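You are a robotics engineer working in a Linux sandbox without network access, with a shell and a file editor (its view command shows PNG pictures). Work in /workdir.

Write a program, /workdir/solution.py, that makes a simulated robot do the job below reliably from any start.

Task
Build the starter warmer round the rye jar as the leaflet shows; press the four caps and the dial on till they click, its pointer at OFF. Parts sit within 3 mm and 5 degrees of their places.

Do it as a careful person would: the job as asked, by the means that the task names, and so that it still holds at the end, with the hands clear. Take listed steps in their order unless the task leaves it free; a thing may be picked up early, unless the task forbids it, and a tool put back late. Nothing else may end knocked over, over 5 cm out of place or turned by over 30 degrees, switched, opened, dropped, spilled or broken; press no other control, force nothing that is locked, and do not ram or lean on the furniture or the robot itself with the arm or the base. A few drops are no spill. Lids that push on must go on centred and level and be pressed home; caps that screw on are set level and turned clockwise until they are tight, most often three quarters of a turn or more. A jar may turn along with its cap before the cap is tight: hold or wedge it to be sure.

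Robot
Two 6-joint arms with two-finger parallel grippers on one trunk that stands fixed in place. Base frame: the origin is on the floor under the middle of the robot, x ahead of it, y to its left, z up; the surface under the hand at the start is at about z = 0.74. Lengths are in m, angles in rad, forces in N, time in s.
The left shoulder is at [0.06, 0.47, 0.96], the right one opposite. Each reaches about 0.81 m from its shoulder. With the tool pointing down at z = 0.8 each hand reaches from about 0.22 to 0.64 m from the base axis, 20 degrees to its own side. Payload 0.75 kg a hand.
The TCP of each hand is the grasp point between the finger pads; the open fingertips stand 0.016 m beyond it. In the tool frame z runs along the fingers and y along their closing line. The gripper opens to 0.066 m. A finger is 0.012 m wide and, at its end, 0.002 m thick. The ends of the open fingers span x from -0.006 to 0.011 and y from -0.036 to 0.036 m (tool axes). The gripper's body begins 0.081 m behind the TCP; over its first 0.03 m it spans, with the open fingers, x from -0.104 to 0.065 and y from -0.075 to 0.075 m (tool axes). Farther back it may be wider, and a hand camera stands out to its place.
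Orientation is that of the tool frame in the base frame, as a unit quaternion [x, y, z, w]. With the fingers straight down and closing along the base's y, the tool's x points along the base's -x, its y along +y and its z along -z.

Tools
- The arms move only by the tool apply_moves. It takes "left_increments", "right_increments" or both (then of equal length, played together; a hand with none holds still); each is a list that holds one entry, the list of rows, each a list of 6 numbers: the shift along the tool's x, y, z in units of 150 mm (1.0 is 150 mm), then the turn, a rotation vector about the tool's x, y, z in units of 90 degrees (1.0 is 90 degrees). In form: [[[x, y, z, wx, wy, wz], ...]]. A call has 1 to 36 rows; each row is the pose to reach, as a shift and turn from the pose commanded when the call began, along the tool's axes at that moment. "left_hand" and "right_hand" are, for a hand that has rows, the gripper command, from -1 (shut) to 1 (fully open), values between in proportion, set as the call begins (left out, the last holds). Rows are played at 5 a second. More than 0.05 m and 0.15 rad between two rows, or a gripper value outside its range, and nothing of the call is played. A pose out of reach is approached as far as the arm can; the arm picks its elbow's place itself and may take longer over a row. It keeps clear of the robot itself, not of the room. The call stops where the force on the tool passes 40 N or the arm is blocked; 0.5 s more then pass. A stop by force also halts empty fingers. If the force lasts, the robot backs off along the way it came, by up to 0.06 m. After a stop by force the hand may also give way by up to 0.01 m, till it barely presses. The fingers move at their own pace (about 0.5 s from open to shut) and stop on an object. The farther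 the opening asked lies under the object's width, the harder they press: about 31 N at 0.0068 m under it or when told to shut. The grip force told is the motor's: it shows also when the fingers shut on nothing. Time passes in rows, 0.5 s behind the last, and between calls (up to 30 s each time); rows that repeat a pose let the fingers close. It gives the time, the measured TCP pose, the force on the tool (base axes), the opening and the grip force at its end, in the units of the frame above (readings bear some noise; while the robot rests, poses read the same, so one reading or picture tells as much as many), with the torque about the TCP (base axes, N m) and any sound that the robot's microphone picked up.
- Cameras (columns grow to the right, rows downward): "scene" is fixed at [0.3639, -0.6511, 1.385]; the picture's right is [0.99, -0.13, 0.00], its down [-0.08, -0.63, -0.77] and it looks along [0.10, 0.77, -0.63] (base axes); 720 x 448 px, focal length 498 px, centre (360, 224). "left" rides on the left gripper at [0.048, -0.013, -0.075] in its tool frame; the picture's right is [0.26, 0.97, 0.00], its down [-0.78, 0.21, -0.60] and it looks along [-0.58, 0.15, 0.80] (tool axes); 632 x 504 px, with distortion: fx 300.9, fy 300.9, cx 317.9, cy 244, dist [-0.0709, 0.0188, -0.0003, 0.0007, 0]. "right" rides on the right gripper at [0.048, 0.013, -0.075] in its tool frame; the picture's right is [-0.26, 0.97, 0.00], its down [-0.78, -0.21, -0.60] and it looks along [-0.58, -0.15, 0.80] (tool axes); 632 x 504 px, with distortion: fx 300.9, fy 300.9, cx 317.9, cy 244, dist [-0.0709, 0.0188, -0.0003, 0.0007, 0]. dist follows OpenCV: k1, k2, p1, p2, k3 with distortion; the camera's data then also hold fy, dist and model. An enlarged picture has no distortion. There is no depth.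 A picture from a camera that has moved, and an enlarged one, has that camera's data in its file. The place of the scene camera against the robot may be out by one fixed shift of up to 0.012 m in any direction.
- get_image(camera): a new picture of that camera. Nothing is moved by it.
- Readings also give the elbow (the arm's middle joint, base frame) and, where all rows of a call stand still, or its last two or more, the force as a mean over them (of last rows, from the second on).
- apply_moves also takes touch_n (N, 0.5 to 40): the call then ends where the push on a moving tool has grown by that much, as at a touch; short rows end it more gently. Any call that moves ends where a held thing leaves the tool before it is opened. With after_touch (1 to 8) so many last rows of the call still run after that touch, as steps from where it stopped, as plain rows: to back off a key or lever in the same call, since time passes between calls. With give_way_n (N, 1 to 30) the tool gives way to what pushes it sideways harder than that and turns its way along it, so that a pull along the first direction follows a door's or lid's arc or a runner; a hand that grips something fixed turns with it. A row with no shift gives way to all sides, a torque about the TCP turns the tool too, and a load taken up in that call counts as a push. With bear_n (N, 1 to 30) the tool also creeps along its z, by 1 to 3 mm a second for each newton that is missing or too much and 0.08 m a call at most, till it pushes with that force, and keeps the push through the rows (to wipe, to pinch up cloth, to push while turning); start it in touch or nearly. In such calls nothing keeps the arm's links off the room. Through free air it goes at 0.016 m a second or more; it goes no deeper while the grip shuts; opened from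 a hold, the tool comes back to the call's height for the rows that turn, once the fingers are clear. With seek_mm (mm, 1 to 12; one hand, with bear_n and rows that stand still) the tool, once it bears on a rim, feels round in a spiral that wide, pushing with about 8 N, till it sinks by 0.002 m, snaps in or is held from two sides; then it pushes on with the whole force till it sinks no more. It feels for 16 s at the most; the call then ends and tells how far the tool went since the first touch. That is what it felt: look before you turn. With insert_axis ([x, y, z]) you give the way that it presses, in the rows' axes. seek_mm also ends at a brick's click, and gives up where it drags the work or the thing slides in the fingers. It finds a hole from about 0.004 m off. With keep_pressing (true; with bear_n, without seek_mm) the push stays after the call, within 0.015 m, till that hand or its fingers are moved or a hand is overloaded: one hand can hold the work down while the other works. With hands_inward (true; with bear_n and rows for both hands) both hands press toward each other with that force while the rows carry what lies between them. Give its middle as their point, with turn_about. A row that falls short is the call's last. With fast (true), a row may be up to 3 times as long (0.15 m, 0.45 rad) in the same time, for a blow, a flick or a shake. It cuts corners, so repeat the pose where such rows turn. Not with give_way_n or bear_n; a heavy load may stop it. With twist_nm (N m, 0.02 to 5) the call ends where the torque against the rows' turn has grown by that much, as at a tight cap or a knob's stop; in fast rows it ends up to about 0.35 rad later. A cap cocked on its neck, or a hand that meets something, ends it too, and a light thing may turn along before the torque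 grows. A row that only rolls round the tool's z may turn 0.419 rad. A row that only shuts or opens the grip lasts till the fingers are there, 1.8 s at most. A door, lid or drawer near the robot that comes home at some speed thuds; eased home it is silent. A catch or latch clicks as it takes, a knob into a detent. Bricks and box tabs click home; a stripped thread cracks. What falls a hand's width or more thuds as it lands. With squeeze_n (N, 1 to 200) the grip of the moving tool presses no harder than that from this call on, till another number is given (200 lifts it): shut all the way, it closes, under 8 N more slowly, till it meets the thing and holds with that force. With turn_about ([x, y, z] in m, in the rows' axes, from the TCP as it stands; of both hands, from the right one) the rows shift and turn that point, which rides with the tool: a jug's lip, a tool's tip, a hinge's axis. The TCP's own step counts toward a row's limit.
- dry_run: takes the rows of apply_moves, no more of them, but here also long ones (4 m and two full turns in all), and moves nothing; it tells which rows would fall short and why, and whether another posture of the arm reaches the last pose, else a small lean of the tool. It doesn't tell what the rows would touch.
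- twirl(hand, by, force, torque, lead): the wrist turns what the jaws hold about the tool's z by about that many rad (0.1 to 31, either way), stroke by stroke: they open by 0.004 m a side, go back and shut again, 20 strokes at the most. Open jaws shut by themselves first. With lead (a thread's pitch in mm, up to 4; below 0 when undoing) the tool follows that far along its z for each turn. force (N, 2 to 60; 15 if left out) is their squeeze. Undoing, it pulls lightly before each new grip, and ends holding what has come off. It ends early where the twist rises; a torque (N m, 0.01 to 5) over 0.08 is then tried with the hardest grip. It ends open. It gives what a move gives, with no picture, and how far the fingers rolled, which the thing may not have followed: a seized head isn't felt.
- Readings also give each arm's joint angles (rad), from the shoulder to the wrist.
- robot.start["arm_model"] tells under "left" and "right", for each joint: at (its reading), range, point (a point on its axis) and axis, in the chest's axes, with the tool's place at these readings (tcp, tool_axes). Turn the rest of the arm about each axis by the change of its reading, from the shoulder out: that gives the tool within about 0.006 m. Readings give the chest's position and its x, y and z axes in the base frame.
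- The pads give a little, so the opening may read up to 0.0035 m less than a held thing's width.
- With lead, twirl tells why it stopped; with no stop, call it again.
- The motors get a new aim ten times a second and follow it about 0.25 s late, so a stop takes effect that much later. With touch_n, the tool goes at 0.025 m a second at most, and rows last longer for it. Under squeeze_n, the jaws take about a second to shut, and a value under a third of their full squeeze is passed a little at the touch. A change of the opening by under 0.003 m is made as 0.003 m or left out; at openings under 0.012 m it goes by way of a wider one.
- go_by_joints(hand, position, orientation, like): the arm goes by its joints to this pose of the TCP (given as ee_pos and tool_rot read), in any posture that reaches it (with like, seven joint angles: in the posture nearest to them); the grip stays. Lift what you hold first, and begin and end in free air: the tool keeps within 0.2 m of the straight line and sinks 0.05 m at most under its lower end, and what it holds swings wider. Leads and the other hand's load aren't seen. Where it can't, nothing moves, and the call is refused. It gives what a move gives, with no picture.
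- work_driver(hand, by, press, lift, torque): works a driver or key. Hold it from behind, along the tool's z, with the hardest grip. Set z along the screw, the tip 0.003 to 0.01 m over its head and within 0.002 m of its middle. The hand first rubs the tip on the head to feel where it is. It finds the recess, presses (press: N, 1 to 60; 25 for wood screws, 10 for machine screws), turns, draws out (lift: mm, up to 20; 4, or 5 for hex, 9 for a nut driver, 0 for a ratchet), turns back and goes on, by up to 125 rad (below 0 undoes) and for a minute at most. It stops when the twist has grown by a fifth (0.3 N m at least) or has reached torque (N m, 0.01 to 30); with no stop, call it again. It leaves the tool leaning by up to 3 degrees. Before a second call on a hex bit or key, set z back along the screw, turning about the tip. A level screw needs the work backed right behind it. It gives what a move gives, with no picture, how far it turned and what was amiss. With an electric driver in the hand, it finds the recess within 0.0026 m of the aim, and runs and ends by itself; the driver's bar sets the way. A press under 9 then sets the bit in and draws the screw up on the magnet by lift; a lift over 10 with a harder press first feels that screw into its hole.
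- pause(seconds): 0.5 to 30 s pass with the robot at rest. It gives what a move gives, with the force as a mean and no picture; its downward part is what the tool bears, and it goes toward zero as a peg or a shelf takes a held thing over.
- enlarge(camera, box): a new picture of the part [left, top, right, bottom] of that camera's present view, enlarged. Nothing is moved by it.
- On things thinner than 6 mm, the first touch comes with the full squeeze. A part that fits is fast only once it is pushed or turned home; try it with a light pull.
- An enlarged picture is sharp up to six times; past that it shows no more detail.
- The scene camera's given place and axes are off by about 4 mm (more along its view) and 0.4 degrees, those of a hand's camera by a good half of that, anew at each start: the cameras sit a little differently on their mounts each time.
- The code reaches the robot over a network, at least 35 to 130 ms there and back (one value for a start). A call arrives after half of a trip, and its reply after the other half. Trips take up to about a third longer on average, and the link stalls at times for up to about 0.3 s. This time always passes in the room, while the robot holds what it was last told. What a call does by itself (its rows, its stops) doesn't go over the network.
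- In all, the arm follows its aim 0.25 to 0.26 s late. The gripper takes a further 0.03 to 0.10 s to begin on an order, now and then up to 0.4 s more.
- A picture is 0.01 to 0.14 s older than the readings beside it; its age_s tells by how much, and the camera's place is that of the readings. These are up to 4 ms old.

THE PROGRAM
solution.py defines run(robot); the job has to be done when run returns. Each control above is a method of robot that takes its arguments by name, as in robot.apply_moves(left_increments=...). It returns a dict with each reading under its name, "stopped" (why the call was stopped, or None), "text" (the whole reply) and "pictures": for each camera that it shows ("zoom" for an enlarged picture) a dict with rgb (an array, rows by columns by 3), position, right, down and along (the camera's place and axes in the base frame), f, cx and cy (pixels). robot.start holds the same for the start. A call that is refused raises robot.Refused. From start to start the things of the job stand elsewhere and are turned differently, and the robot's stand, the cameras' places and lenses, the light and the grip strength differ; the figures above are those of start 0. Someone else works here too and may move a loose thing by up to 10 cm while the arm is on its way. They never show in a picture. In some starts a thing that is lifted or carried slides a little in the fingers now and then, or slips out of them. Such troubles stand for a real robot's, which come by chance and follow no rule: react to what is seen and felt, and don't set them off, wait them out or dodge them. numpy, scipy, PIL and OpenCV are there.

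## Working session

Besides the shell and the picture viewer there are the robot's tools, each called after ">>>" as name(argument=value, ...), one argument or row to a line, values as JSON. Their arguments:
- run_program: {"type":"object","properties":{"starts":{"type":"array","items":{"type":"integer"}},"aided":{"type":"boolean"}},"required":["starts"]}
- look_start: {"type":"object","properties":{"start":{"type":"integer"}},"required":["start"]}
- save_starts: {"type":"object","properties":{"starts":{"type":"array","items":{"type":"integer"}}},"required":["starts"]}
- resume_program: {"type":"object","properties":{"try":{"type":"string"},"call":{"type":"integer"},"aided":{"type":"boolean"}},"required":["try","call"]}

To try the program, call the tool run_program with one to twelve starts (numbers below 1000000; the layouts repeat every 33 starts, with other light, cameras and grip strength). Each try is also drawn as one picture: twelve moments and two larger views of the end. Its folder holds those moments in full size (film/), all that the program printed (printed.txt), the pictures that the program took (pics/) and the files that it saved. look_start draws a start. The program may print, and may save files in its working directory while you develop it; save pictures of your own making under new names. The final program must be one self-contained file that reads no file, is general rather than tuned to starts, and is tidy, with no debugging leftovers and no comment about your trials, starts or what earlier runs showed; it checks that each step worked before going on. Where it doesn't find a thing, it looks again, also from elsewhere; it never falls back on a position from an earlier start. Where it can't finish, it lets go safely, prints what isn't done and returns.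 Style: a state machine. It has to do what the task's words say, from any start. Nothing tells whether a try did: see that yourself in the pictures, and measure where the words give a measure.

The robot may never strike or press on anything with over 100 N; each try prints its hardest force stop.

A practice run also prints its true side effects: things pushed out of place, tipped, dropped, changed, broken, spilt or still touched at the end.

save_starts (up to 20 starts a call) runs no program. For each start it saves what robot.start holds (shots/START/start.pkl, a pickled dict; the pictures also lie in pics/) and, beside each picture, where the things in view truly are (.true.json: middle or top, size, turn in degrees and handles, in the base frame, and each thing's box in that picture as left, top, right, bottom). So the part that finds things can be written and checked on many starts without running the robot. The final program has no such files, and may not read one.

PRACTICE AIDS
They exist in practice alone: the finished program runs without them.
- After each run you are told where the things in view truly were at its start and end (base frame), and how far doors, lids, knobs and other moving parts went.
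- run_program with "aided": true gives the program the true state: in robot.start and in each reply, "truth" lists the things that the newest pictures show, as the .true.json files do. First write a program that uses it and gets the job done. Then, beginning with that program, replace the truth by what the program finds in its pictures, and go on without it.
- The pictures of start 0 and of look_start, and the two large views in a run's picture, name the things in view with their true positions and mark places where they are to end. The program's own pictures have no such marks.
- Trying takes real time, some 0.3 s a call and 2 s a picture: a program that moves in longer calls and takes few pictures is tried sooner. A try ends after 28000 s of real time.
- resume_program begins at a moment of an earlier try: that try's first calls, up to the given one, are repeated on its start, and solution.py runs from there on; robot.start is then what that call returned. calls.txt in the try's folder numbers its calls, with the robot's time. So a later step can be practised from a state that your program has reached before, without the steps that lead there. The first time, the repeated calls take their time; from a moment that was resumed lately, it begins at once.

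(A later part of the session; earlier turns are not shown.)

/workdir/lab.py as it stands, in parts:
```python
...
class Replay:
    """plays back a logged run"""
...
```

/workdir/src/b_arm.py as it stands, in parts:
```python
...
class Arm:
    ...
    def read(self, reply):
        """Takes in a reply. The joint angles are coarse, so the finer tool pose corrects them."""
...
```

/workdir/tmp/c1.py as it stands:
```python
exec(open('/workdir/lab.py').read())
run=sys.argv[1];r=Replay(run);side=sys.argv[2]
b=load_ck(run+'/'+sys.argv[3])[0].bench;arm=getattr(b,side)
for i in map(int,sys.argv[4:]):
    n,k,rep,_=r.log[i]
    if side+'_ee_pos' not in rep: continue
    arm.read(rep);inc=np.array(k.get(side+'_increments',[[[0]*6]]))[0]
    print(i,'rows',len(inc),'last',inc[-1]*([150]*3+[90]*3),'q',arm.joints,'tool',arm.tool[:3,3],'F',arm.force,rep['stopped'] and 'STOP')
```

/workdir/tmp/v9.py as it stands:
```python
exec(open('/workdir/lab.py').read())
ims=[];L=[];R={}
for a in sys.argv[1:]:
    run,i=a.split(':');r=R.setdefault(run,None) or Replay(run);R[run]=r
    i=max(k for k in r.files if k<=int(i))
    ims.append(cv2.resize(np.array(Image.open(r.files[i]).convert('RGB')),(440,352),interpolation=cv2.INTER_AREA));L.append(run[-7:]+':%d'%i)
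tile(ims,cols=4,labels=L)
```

View /workdir/tmp/a.png

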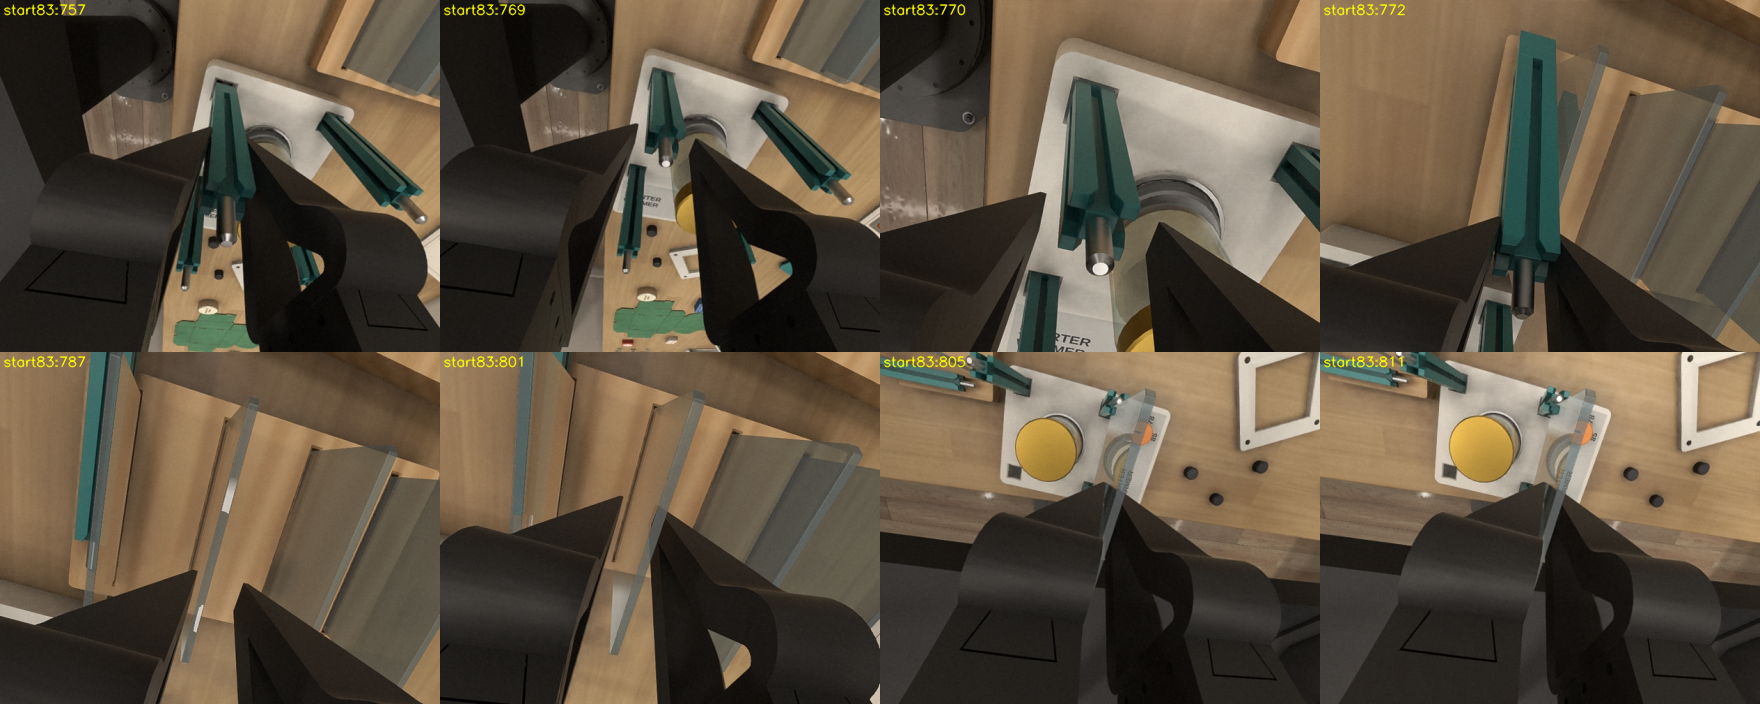

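```bash
cd /workdir && cat > tmp/k1.py <<'E'
import pickle,glob,sys,numpy as np
np.set_printoptions(precision=1,suppress=True,linewidth=200)
for f in sorted(glob.glob('runs/03[0-6]_*/log.pkl')):
    L=pickle.load(open(f,'rb'))
    for i,l in enumerate(L):
        if 'seek_mm' in l[1] and i+2<len(L):
            s='left' if 'left_increments' in l[1] else 'right'
            p=lambda k:np.array(L[k][2][s+'_ee_pos'])*1e3
            n=L[i+1]
            print(f.split('/')[1],i,repr(l[2]['stopped'])[:40],'d',p(i)-p(i-1),'F',np.array(l[2][s+'_wrist_force']),'row',np.array(n[1][s+'_increments'][0][-1][:3])*150,'then',p(i+1)-p(i),np.array(n[2][s+'_wrist_force']))
E
python3 tmp/k1.py
```

```text
030_start12 269 'stopped in row 1 (left hand): it sank a d [-0.4  0.1 -8. ] F [-0.2 -0.4  6.1] row [-2.8 -0.1 -5.3] then [ 0.  -0.1  0.3] [ 4.2 -5.9  3.4]
030_start12 473 'stopped in row 1 (left hand): it sank a d [  0.    0.3 -19.8] F [-1.   1.7  4.8] row [-1.3 -0.  -4.8] then [-0.1  0.   0.2] [ 1.7 -2.5 -1.2]
030_start12 548 'stopped in row 1 (left hand): it sank a d [  0.2   0.4 -19. ] F [0.  0.5 3.6] row [-1.7  0.3 -3.8] then [0.  0.  0.1] [ 1.1 -1.6 -0.5]
030_start13 284 'stopped in row 1 (left hand): it sank a d [ 0.   0.1 -7.9] F [-1.6  0.9  5.2] row [-0.6  0.4 -3.9] then [0.  0.1 0.2] [ 0.9 -1.   1.1]
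030_start13 419 'stopped in row 1 (left hand): it sank a d [ -0.2  -0.1 -19.4] F [ 1.1 -1.5  6.3] row [-1.7  0.4 -5.3] then [-0.1  0.1  0.1] [ 5.  -6.1  2.7]
030_start13 448 'stopped in row 1 (left hand): it sank a d [ -1.3   0.7 -21.6] F [0.5 1.2 2.9] row [-1.2  0.1 -4.8] then [-0.1  0.   0.1] [ 2.  -1.2  0.1]
030_start15 430 'stopped in row 1 (left hand): it sank a d [ -0.9   0.8 -20.2] F [-0.9  1.2  3.5] row [-1.2  0.7 -4.9] then [-0.1  0.1  0.1] [ 0.5 -2.2 -0.2]
030_start16 464 None d [ -0.7   0.4 -19.4] F [1.  0.5 7.9] row [-1.5 -1.5  7.8] then [ 1.9 -1.4 -0.4] [-1.   3.8 20.5]
030_start17 318 'stopped in row 1 (right hand): it sank  d [-0.6 -0.2 -8.7] F [-1.6 -2.1  6.8] row [-2.5 -0.8 -4.4] then [-0.1  0.   0.2] [-0.6 -0.8  0.7]
030_start17 489 'stopped in row 1 (left hand): it sank a d [  0.   -0.8 -19.2] F [-0.6  1.5  4.5] row [-1.6  0.4 -5.2] then [-0.1  0.1  0.3] [-1.2  5.  -2.7]
030_start17 563 'stopped in row 1 (left hand): it sank a d [  0.4  -0.4 -19.5] F [-1.1  1.5  7. ] row [-1.7  0.6 -4.3] then [-0.1  0.1  0.2] [ 0.7 -1.3  2.1]
030_start17 875 None d [0.6 1.3 0.1] F [-2.  -1.1 10.4] row [ -6.5  -2.1 -15.4] then [2.  0.9 0.4] [-1.9 -2.   2.9]
031_start18 216 'stopped in row 1 (left hand): it sank a d [ 0.3  0.9 -8.1] F [-1.2  1.2  4.9] row [ 1.2  1.5 -5. ] then [-0.1  0.   0.1] [ 2.8 -3.1  1.6]
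031_start18 861 'stopped in row 1 (left hand): it sank a d [-2.9  0.7 -6.5] F [ 1.5 -0.2  1.1] row [-2.1 -0.4 -4.2] then [ 0.2 -0.3  0.3] [ 3.9 -3.1 -0.4]
031_start19 414 'stopped in row 1 (left hand): it sank a d [  0.4  -0.4 -19.6] F [-1.   1.7  7.3] row [-1.4  0.1 -4.2] then [-0.2  0.   0.2] [ 1.6 -1.7  0.5]
031_start19 864 'stopped in row 1 (right hand): it sank  d [-0.9 -2.5 -5.6] F [-0.1  1.5  3. ] row [-4.   0.1 -5.1] then [ 0.  -0.1  0.2] [ 2.3  3.9 -0.3]
031_start34 462 'stopped in row 1 (left hand): it sank a d [  0.1  -0.4 -19.7] F [-1.3  1.2  5.2] row [-0.6 -0.9 -4. ] then [0.  0.  0.2] [-1.6  0.9 -0.7]
031_start4 257 'stopped in row 1 (left hand): it sank a d [-0.5  0.8 -8.4] F [-1.4  0.6  3. ] row [-2.1  0.1 -4.7] then [-0.1  0.1  0.1] [ 2.5 -3.5 -0.1]
031_start4 416 'stopped in row 1 (left hand): it sank a d [  0.2  -0.3 -19.2] F [-0.7  1.4  5.4] row [-1.6 -0.1 -5.1] then [-0.1  0.1  0.3] [-2.1  3.2 -3.1]
031_start4 484 'stopped in row 1 (left hand): it sank a d [  0.5  -0.8 -19. ] F [ 0.  -0.3  5.4] row [-1.3  0.1 -4.2] then [0.  0.1 0.2] [ 2.5 -0.7 -0.1]
031_start42 486 'stopped in row 1 (left hand): it sank a d [  0.   -0.8 -19.5] F [-1.9  2.6  4.4] row [-1.6  0.7 -5.3] then [0.  0.  0.1] [ 3.3 -4.2  2.4]
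031_start42 518 'stopped in row 1 (left hand): it sank a d [ -0.1  -0.1 -19.4] F [ 0.  -0.1  6. ] row [-1.2  0.4 -4.9] then [-0.1  0.2  0.2] [ 1.  -4.1  0. ]
031_start42 596 'stopped in row 1 (left hand): it sank a d [ -0.8  -0.2 -19.5] F [-0.7  1.7  0.9] row [-1.   0.4 -4. ] then [0.  0.  0.1] [ 0.1 -0.6  0.8]
031_start5 533 'stopped in row 1 (left hand): it sank a d [ -0.1  -0.6 -19.5] F [-2.3  1.7  3.5] row [-1.5 -0.1 -5.1] then [-0.1  0.1  0.2] [-1.3  3.4 -1.6]
031_start6 485 'stopped in row 1 (left hand): it sank a d [ -0.3   0.  -19.8] F [-1.1  1.4  5.5] row [-1.1  0.3 -4.9] then [0.  0.  0.2] [-0.3  2.7 -2.3]
031_start6 891 'stopped in row 1 (left hand): it sank a d [-0.1 -6.1 -6.9] F [-2.6  2.7  3.1] row [-3.   0.3 -4.1] then [ 1.  -0.1  0.6] [ 3.2 -2.6  1.7]
032_start38 525 'stopped in row 1 (left hand): it sank a d [  0.5  -0.3 -19.5] F [-0.2  0.6  5.9] row [-2.4  0.1 -5.3] then [0. 0. 0.] [ 3.5 -3.2  5. ]
032_start38 570 'stopped in row 1 (left hand): it sank a d [  0.7  -0.7 -19.2] F [-0.5  0.6  4.9] row [-1.3 -0.2 -5. ] then [-0.1 -0.1  0.3] [-1.6  2.6 -3. ]
032_start39 576 'stopped in row 1 (left hand): it sank a d [ -0.1  -0.5 -19.4] F [-1.   1.4  5.5] row [-1.2  0.1 -4.9] then [-0.1  0.1  0.2] [ 1.3 -1.9  0.2]
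032_start39 619 None d [ -1.   -0.2 -20.5] F [ 8.1 -5.2  7.9] row [-1.9  3.  10.4] then [ 0.3 -1.3 -0.4] [ 0.5  2.4 19.3]
032_start39 716 'stopped in row 1 (left hand): it sank a d [ -1.    0.  -19.6] F [-1.4  2.2  4.4] row [-1.7  0.4 -3.9] then [-0.1  0.   0.2] [ 0.2  0.7 -1.8]
032_start40 717 'stopped in row 1 (left hand): it sank a d [ -0.1  -0.3 -19.7] F [-1.6  1.9  5.1] row [-1.3  0.1 -4.9] then [-0.1  0.1  0.1] [ 2.2 -4.1  1.9]
032_start41 648 'stopped in row 1 (left hand): it sank a d [  0.6   0.  -19.6] F [-0.9  2.7  3.1] row [ 0.8 -1.1 -4.1] then [0.  0.  0.1] [ 1.2 -2.4 -0.1]
032_start43 706 'stopped in row 1 (left hand): it sank a d [  0.4  -0.2 -19.4] F [-1.6  1.8  7.6] row [-1.2  0.4 -4.6] then [-0.1  0.   0.1] [ 2.7 -2.4  4.3]
032_start44 276 'stopped in row 1 (right hand): it sank  d [-0.4 -0.8 -8. ] F [-0.8 -0.8  8.2] row [ 0.3 -1.8 -5.2] then [-0.1 -0.1  0.3] [1.7 2.9 0.7]
032_start44 1012 None d [-0.2  1.8  0.2] F [-3.5 -4.8 10. ] row [-4.7  2.1 -9.5] then [ 2.4  2.2 -0.3] [ 2.   6.1 12.4]
032_start44 1029 None d [ 7.6  0.9 -6.4] F [ 1.   5.5 12.5] row [-11.6   0.9  -3.5] then [ 7.3 -1.1  0.9] [-6.8 -8.4  1.8]
032_start44 1031 None d [-0.4  4.6  0.3] F [-5.4 -8.6 10.9] row [-7.4  2.4 -0.3] then [5.5 2.8 0.7] [-3.9 -7.1 11.5]
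032_start44 1040 None d [-1.3  1.7 -0.3] F [-3.  -6.9  9.3] row [-3.9  2.9 -4.8] then [2.9 2.2 0.1] [-2.9 -3.8  7.7]
032_start44 1042 None d [-0.6  3.1 -0.7] F [ 2.3  4.7 17.7] row [-2.9  4.9  0.8] then [3.  4.4 0.1] [ 1.   3.5 17.9]
032_start45 506 'stopped in row 1 (left hand): it sank a d [  0.    0.  -19.2] F [-2.4  3.3  4.2] row [-1.9  0.  -5.3] then [-0.1  0.   0.2] [0.2 0.1 0.6]
032_start45 661 'stopped in row 1 (left hand): it sank a d [  0.2   0.3 -19.5] F [-1.1  1.7  6.1] row [-1.7 -0.1 -3.9] then [-0.1  0.1  0.1] [ 2.8 -2.3  1.2]
032_start46 472 'stopped in row 1 (left hand): it sank a d [  0.5  -0.8 -19. ] F [-4.2  4.4  0.6] row [-1.5 -1.1 -5.2] then [ 0.   0.  -0.1] [ 2.2 -4.   4.1]
032_start46 568 'stopped in row 1 (left hand): it sank a d [  0.5  -0.9 -19.8] F [-0.2  1.   6.5] row [-1.1  0.3 -4.8] then [-0.1  0.1  0.1] [ 1.4 -2.   1.4]
032_start47 251 'stopped in row 1 (left hand): it sank a d [-0.5  0.4 -8.2] F [-0.9  1.6  6.8] row [ 0.5  2.  -5.5] then [-0.2  0.   1.4] [ 0.2 -1.5  1.1]
032_start48 295 'stopped in row 1 (left hand): it sank a d [-0.6  0.2 -6.6] F [ 0.4 -0.7  3.5] row [-2.1  1.6 -5.5] then [-0.2  0.1  0. ] [-2.6  3.7 -5.5]
032_start48 474 'stopped in row 1 (left hand): it sank a d [ -0.9  -0.6 -19.4] F [-2.4  2.5  4.1] row [-1.5  1.  -5.3] then [-0.2  0.   0.1] [ 2.9 -4.1  0.8]
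034_start49 593 'stopped in row 1 (left hand): it sank a d [-0.2  0.2 -7.6] F [ 0.4 -0.2  7.3] row [ 0.7 -1.3 -3.8] then [ 0.  -0.1  0.2] [0.6 0.5 0.7]
034_start49 818 'stopped in row 1 (left hand): it sank a d [  0.9  -0.9 -19.2] F [0.4 1.1 4.8] row [-1.4 -0.1 -5. ] then [-0.1  0.1  0.3] [-0.6  3.1 -1.9]
034_start49 932 'stopped in row 1 (left hand): it sank a d [  0.1   0.1 -19.7] F [-0.6 -0.5  6.6] row [-0.5 -0.1 -4.2] then [0.  0.1 0.2] [ 1.6 -2.3  0.2]
034_start50 777 'stopped in row 1 (left hand): it sank a d [  0.2  -2.2 -18.9] F [-1.4  2.2  4.4] row [-1.6  0.5 -5.2] then [0.  0.  0.2] [ 1.3 -1.1  0.6]
034_start50 867 'stopped in row 1 (left hand): it sank a d [  0.6  -0.9 -19.1] F [-2.5  3.7  2.8] row [-1.6  0.6 -4.3] then [0.1 0.  0.1] [ 1.7 -2.6  3.4]
034_start51 530 'stopped in row 1 (left hand): it sank a d [-0.1  0.2 -7.8] F [-1.6 -0.1  6. ] row [-0.8 -1.5 -5.1] then [-0.2 -0.1  0.2] [-0.2  0.3  0.2]
035_start66 96 'stopped in row 1 (left hand): it sank a d [-1.2 -0.1 -7.4] F [-1.6  1.4  1.3] row [ 1.5 -1.3 -4.9] then [-0.1  0.   0. ] [ 2.  -2.2 -1. ]
035_start67 176 'stopped in row 1 (left hand): it sank a d [-0.5  0.1 -6.1] F [-3.3  3.1 -2.7] row [-2.6  0.7 -5.3] then [ 0.  -0.1  0. ] [-1.5  2.4 -4.2]
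035_start69 420 'stopped in row 1 (left hand): it sank a d [ 0.6  0.2 -7.3] F [-3.9  5.7  3.2] row [-2.3 -1.3 -5.4] then [-0.1  0.   0.1] [ 0.5 -2.2  0. ]
035_start70 425 'stopped in row 1 (right hand): it sank  d [-0.7 -0.3 -7.6] F [-1.6 -3.5  2.2] row [-1.7  1.  -5.2] then [ 0.  -0.4  0.4] [-2.4 -4.5 -1.8]
035_start71 412 'stopped in row 1 (left hand): it sank a d [-0.5  0.9 -7.9] F [-3.   3.9  2.7] row [-2.6 -1.4 -5.4] then [ 0.   0.  -0.1] [ 3.1 -5.3  3. ]
035_start71 571 'stopped in row 1 (left hand): it sank a d [  0.7  -0.9 -20.1] F [-0.7  1.6  6.2] row [ 2.5 -0.3 -5.3] then [-0.3 -0.2  0.8] [-4.6  4.1 -1.6]
035_start71 621 'stopped in row 1 (left hand): it sank a d [ -0.8   0.6 -19.9] F [-0.6 -0.4  4.4] row [-1.3 -0.  -5. ] then [0.  0.1 0.3] [-1.7  3.1 -2.3]
035_start73 528 'stopped in row 1 (left hand): it sank a d [ 0.3  1.1 -8.3] F [-3.1  3.8  4.8] row [-1.2  0.2 -4.9] then [-0.1  0.   0.1] [ 2.6 -3.7  1.4]
035_start73 852 'stopped in row 1 (left hand): it sank a d [  0.4   0.1 -19.6] F [-1.7  2.1  4.3] row [-0.5 -1.3 -5.1] then [-0.1  0.1  0.1] [ 1.6 -1.   1.6]
035_start74 333 'stopped in row 1 (left hand): it sank a d [-0.7  0.1 -7.9] F [-0.8  1.7  6.4] row [ 0.7 -1.6 -3.6] then [0.  0.  0.3] [0.5 1.  0.3]
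035_start74 583 'stopped in row 1 (left hand): it sank a d [ -0.4  -0.6 -19.6] F [-1.3  0.4  7.2] row [-1.3 -0.6 -5.1] then [-0.1  0.   0.2] [ 1.7 -3.6  1.6]
035_start76 349 'stopped in row 1 (left hand): it sank a d [-0.1  0.6 -7.9] F [-1.5  0.6  6.1] row [-0.9  1.1 -3.9] then [0.1 0.1 0.2] [ 2.7 -2.6  3.1]
035_start76 659 'stopped in row 1 (left hand): it sank a d [ -0.1   0.3 -19.2] F [-0.2  1.   4.1] row [-1.4  0.3 -4.8] then [-0.1  0.1  0.2] [-1.   1.9 -1.8]
035_start85 442 'stopped in row 1 (left hand): it sank a d [  0.8  -1.4 -19. ] F [-0.8  3.1  3.6] row [-1.6 -0.1 -5. ] then [0.  0.  0.2] [ 0.8  0.2 -0.7]
036_start103 254 'stopped in row 1 (right hand): it sank  d [ 0.2  0.  -5.1] F [-2.  -2.8 -0.6] row [-1.3  1.3 -5. ] then [ 0.  -0.1  0.1] [ 0.3  2.6 -2. ]
036_start103 539 None d [  1.7   3.6 -19.9] F [  7.9 -12.7   7.8] row [-3.   1.8  5.6] then [-0.3  0.5 -0.2] [ 1.6 -7.7 13.3]
036_start104 495 'stopped in row 1 (left hand): it sank a d [-0.6  0.5 -7.4] F [-3.8  5.   2.6] row [-2.8 -1.2 -5.5] then [-0.1 -0.1 -0.1] [-0.4  0.5  1.6]
036_start104 744 None d [-0.7  1.  -1.1] F [-0.5  3.   5.7] row [ -0.4   3.3 -13.1] then [-1.3  0.7 -0.1] [ 8.5 -6.6  3.3]
036_start104 746 None d [-2.6 -1.5 -1.4] F [ 9.6 -1.5  9.2] row [ 3.9 -1.   1.5] then [-3.3  1.  -0.1] [11.2 -0.5 10.3]
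036_start105 718 'stopped in row 1 (left hand): it sank a d [ -0.6   0.  -19.6] F [-1.5  1.2  3.1] row [-1.7  0.4 -3.9] then [-0.1  0.   0. ] [ 1.5 -2.4  0.4]
036_start108 448 'stopped in row 1 (left hand): it sank a d [ 0.1 -0.1 -8. ] F [0.  0.8 6.6] row [ 2.5 -1.  -5.4] then [-0.2  0.   0.3] [-3.1  3.7 -0.2]
036_start108 661 'stopped in row 1 (left hand): it sank a d [ -0.1  -1.1 -19.3] F [-0.2  1.7  3.9] row [-1.2  0.4 -4.9] then [-0.1  0.1  0.1] [ 1.6  0.3 -0.4]
036_start112 457 'stopped in row 1 (left hand): it sank a d [  0.9   0.6 -19.3] F [-0.1 -0.5  6.8] row [-1.5 -1.2 -5.2] then [-0.1  0.1  0.1] [ 1.8 -3.6  3.7]
036_start112 547 'stopped in row 1 (left hand): it sank a d [ -0.2  -0.1 -19.5] F [-0.1  1.1  2.3] row [-1.2  0.3 -4.8] then [-0.1  0.1  0. ] [ 3.1 -3.7  1.9]
036_start82 327 'stopped in row 1 (left hand): it sank a d [-0.6  0.5 -8.1] F [-0.6  1.   3.2] row [ 1.2 -1.5 -3.7] then [-0.1  0.   0.2] [ 0.  -0.2 -0.1]
036_start82 656 'stopped in row 1 (left hand): it sank a d [ -0.3   0.4 -20.7] F [-0.9  1.   1.2] row [-1.6  0.1 -4. ] then [0.1 0.  0.1] [ 1.8 -2.3  0.6]
036_start83 673 'stopped in row 1 (left hand): it sank a d [ -0.3  -0.7 -19.4] F [-0.5  0.6  5. ] row [-1.6  0.5 -5.1] then [0.  0.1 0.2] [-0.4  2.2 -1.4]
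036_start83 765 None d [ -1.   -1.4 -20.5] F [ 0.5 -2.2  9.6] row [-2.6  0.6 12.6] then [ 1.9 -2.7 -0.4] [-3.4  6.3 23.9]
036_start99 295 'stopped in row 1 (left hand): it sank a d [ -0.5  -0.3 -19.3] F [-0.6  1.7  3.7] row [-1.2  0.2 -4.9] then [0.1 0.1 0.1] [ 1.3 -2.  -0.2]
```

```bash
cd /workdir && cat > tmp/k2.py <<'E'
import pickle,sys,numpy as np
for a in sys.argv[1:]:
    run,i=a.split(':');i=int(i);L=pickle.load(open(f'runs/{run}/log.pkl','rb'))
    t=L[i][2]['text'];print(a,'dt',round(L[i][2]['time_s']-L[i-1][2]['time_s'],1),[l for l in t.split('\n') if not l.startswith(('time_s','left_','right_','chest','left joints','right joints','taken','stops so far'))])
E
python3 tmp/k2.py 036_start83:673 036_start83:765 036_start103:539 036_start104:744 036_start104:746 030_start16:464 030_start17:875 032_start44:1012 | cut -c1-600; awk '/^@7[0-9][0-9] /{f=1} f' runs/036_start104/trace.txt | cut -c1-220 | tail -42; grep -n "Setback" runs/036_start104/trace.txt
```

```text
036_start83:673 dt 4.1 ['the left tool went since the first touch: [0.0001, -0.0005, -0.0194]', 'stopped in row 1 (left hand): it sank and bears again, or is held from two sides; the commanded pose is now the measured one']
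036_start83:765 dt 18.4 ['the left tool went since the first touch: [-0.0012, -0.0005, -0.0016]']
036_start103:539 dt 18.2 ['the left tool went since the first touch: [0.0012, 0.0034, -0.001]']
036_start104:744 dt 16.8 ['the left tool went since the first touch: [-0.0008, 0.0006, -0.0011]']
036_start104:746 dt 17.4 ['the left tool went since the first touch: [-0.0023, -0.0023, -0.0011]']
030_start16:464 dt 18.3 ['the left tool went since the first touch: [-0.0006, 0.0001, -0.0006]']
030_start17:875 dt 17.2 ['the right tool went since the first touch: [0.0005, 0.0012, 0.0]']
032_start44:1012 dt 16.8 ['the right tool went since the first touch: [-0.0003, 0.0019, -0.0001]']
@700 943s choose
pick post left tilt -0 cost 0.0 [0.558 0.308] -> [0.449 0.096] -11
   sight post rack [-0.7  0.5  2.   0.5 -1.  -1.3] 0.97 68
   sight post [-0.   0.   0.7  1.5  0.6  0.9] 1.0 30
   glide 1.0,0.1,14/2 -1.3,0.9,9/0 -0.2,0.4,8/2 -0.3,-0.3,8/1 -0.3,-0.4,8/1 0.7,-0.6,8/3 -1.1,0.1,5/1 -0.2,-0.2,5/1 0.0,-0.3,4/2 0.1,-0.2,4/2 0.3,-0.3,2/2 1.0,-0.2,1/2 1.2,-0.4,-1/2
   sight post rack [ 0.1 -0.2  0.9  0.7 -0.3  0.5] 0.98 82
   sight post [-0.   0.  -0.4  4.2  1.7 -0.9] 0.79 23
   grip [-1.  -0.6 -0.7  3.9 -3.2 -0.1] 15.100000000000001
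   hold [ -0.8  -0.3  -0.2 -10.8  -2.1   8.9] 0.83 93
   base [-0.1  0.   0.2  2.  -0.8 -1.5] 0.7 91 4
   glide -1.5,-0.0,4/-0 -1.1,-0.2,4/0 -0.4,0.7,2/1 -0.6,0.9,1/1 -0.6,1.0,1/0 0.5,-0.0,-1/0
   hold [ -0.1  -0.2   0.1 -10.6  -0.2   9.1] 0.76 85
   base [-0.2 -0.2  0.4  1.  -0.5 -0.1] 0.73 80 4
   [744 1004.4s] the left tool went since the first touch: [-0.0008, 0.0006, -0.0011]
   glide -1.3,2.4,23/0 -1.4,2.4,23/0 -1.4,2.1,23/0 0.6,0.0,23/-0 1.4,-0.8,22/1 1.7,-1.1,22/-0 -0.8,0.9,22/-1 -0.0,0.4,21/-1 -0.0,0.4,21/2 0.1,0.4,21/4 0.1,0.4,21/5 0.3,0.3,21/7 0.5,0.1,21/9
   seek [  0.3  -0.9  18.2 -36.5   9.8  -8.9]
   [746 1023.1s] the left tool went since the first touch: [-0.0023, -0.0023, -0.0011]
   seek [  -1.9   -1.7   17.5 -109.2   13.8   -3.8]
   down 17.5 [11.2 -0.5 10.3]
   hold [ -0.9   0.1  19.1 -20.2  32.7 -11.3] 0.68 77
   base unseen 0.04 4
Setback: the base is not where it was.
@750 1027s recover
1:Setback: the base is not in sight.
3:Setback: the base is not in sight.
5:Setback: the base is not in sight.
7:Setback: the base is not in sight.
9:Setback: the base is not in sight.
11:Setback: the base is not in sight.
178:Setback: the base is not where it was.
```

```bash
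cd /workdir && python3 - <<'E'
exec(open('/workdir/lab.py').read())
r=Replay('036_start104');print(sorted(r.files)[:40]);print([k for k in sorted(r.files) if k>700])
E
python3 tmp/v9.py 036_start104:4 036_start104:8 036_start104:10 036_start104:12 036_start104:14 036_start104:16 036_start104:722 036_start104:731 036_start104:750 036_start104:699 036_start104:18 036_start104:20; python3 tmp/c1.py 036_start104 left ck_700 729 731 732 733 734 735 736 737 738 739 740 741 742 743 744 745 746 747 748 749 | cut -c1-200
```

```text
[3, 6, 8, 10, 12, 15, 18, 21, 23, 26, 28, 30, 32, 35, 38, 41, 43, 46, 48, 50, 52, 55, 58, 61, 63, 66, 68, 70, 72, 75, 78, 81, 83, 86, 88, 90, 92, 95, 98, 101]
[702, 718, 722, 730, 750]
729 rows 1 last [-0.232 -0.333  0.305  0.063 -0.089  0.014] q [0.741 0.764 1.023 0.033 1.368 0.623] tool [0.452 0.096 0.87 ] F [ 3.3 -2.9  0.5] None
731 rows 1 last [ 2.472 -0.298  5.351 -0.198  0.26   0.169] q [0.74  0.763 1.045 0.033 1.353 0.623] tool [0.451 0.098 0.865] F [ 4.1 -4.1  0. ] None
732 rows 1 last [-0.497 -0.849  1.013  0.146 -0.207  0.042] q [0.74  0.764 1.045 0.034 1.353 0.623] tool [0.451 0.098 0.864] F [ 2.7 -1.8  0.3] None
733 rows 1 last [-0.533 -0.836  1.012  0.15  -0.214  0.039] q [0.741 0.764 1.045 0.033 1.352 0.623] tool [0.451 0.097 0.864] F [-1.7  1.9  0.1] None
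734 rows 1 last [-0.535 -0.701  1.007  0.139 -0.197  0.027] q [0.741 0.763 1.045 0.033 1.342 0.62 ] tool [0.452 0.096 0.864] F [ 1.3 -1.2 -0.5] None
735 rows 1 last [ 0.217 -0.054  1.005 -0.025  0.032  0.018] q [0.741 0.763 1.047 0.033 1.335 0.621] tool [0.452 0.095 0.864] F [ 3.8 -2.2  0.8] None
736 rows 1 last [ 0.536  0.181  1.004 -0.091  0.125  0.017] q [0.741 0.763 1.049 0.033 1.332 0.621] tool [0.453 0.095 0.864] F [ 3.9 -2.8 -0.1] None
737 rows 1 last [ 1.421  0.831  0.998 -0.274  0.381  0.016] q [0.741 0.763 1.049 0.034 1.342 0.622] tool [0.451 0.096 0.863] F [-3.4  3.2 -0.7] None
738 rows 1 last [-1.113 -0.8    0.994  0.226 -0.319  0.   ] q [0.741 0.764 1.049 0.033 1.339 0.621] tool [0.451 0.096 0.863] F [-2.4  2.3 -0.7] None
739 rows 1 last [-0.023 -0.146  1.002  0.017 -0.026  0.011] q [0.741 0.764 1.049 0.033 1.339 0.621] tool [0.451 0.096 0.863] F [-2.7  2.6  2.3] None
740 rows 1 last [-0.021 -0.145  1.002  0.017 -0.026  0.011] q [0.742 0.764 1.049 0.032 1.339 0.621] tool [0.451 0.096 0.863] F [-2.   1.2  4. ] None
741 rows 1 last [ 0.048 -0.164  1.004  0.01  -0.016  0.017] q [0.742 0.764 1.049 0.032 1.339 0.622] tool [0.451 0.096 0.863] F [-2.2  3.   5.4] None
742 rows 1 last [ 0.042 -0.126  1.002  0.007 -0.013  0.013] q [0.742 0.764 1.049 0.031 1.338 0.621] tool [0.451 0.096 0.863] F [-1.2  1.9  7.2] None
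743 rows 1 last [ 0.121 -0.135  1.004 -0.002  0.     0.019] q [0.742 0.764 1.049 0.031 1.337 0.621] tool [0.452 0.096 0.863] F [-0.7  2.4  8.8] None
744 rows 1 last [0. 0. 0. 0. 0. 0.] q [0.743 0.743 1.093 0.028 1.293 0.617] tool [0.451 0.097 0.862] F [-0.5  3.   5.7] None
745 rows 4 last [ -0.364   3.339 -13.131   0.731  -1.814   0.088] q [0.745 0.731 1.114 0.024 1.276 0.621] tool [0.45  0.097 0.862] F [ 8.5 -6.6  3.3] None
746 rows 1 last [0. 0. 0. 0. 0. 0.] q [0.758 0.709 1.161 0.003 1.225 0.648] tool [0.447 0.096 0.861] F [ 9.6 -1.5  9.2] None
747 rows 4 last [ 3.853 -1.037  1.522  0.036 -2.352 -0.549] q [ 0.769  0.674  1.227 -0.022  1.161  0.669] tool [0.444 0.096 0.861] F [11.2 -0.5 10.3] None
748 rows 1 last [  0.237  -1.228 -18.075   0.929  -3.135   0.08 ] q [ 0.776  0.648  1.273 -0.038  1.123  0.694] tool [0.44  0.098 0.861] F [13.9 -3.4  1.6] None
749 rows 5 last [-8.749 -0.598  1.707 -1.666  8.466  0.558] q [0.757 0.744 1.065 0.026 1.358 0.635] tool [0.442 0.095 0.869] F [-4.   9.7 -3. ] None
```

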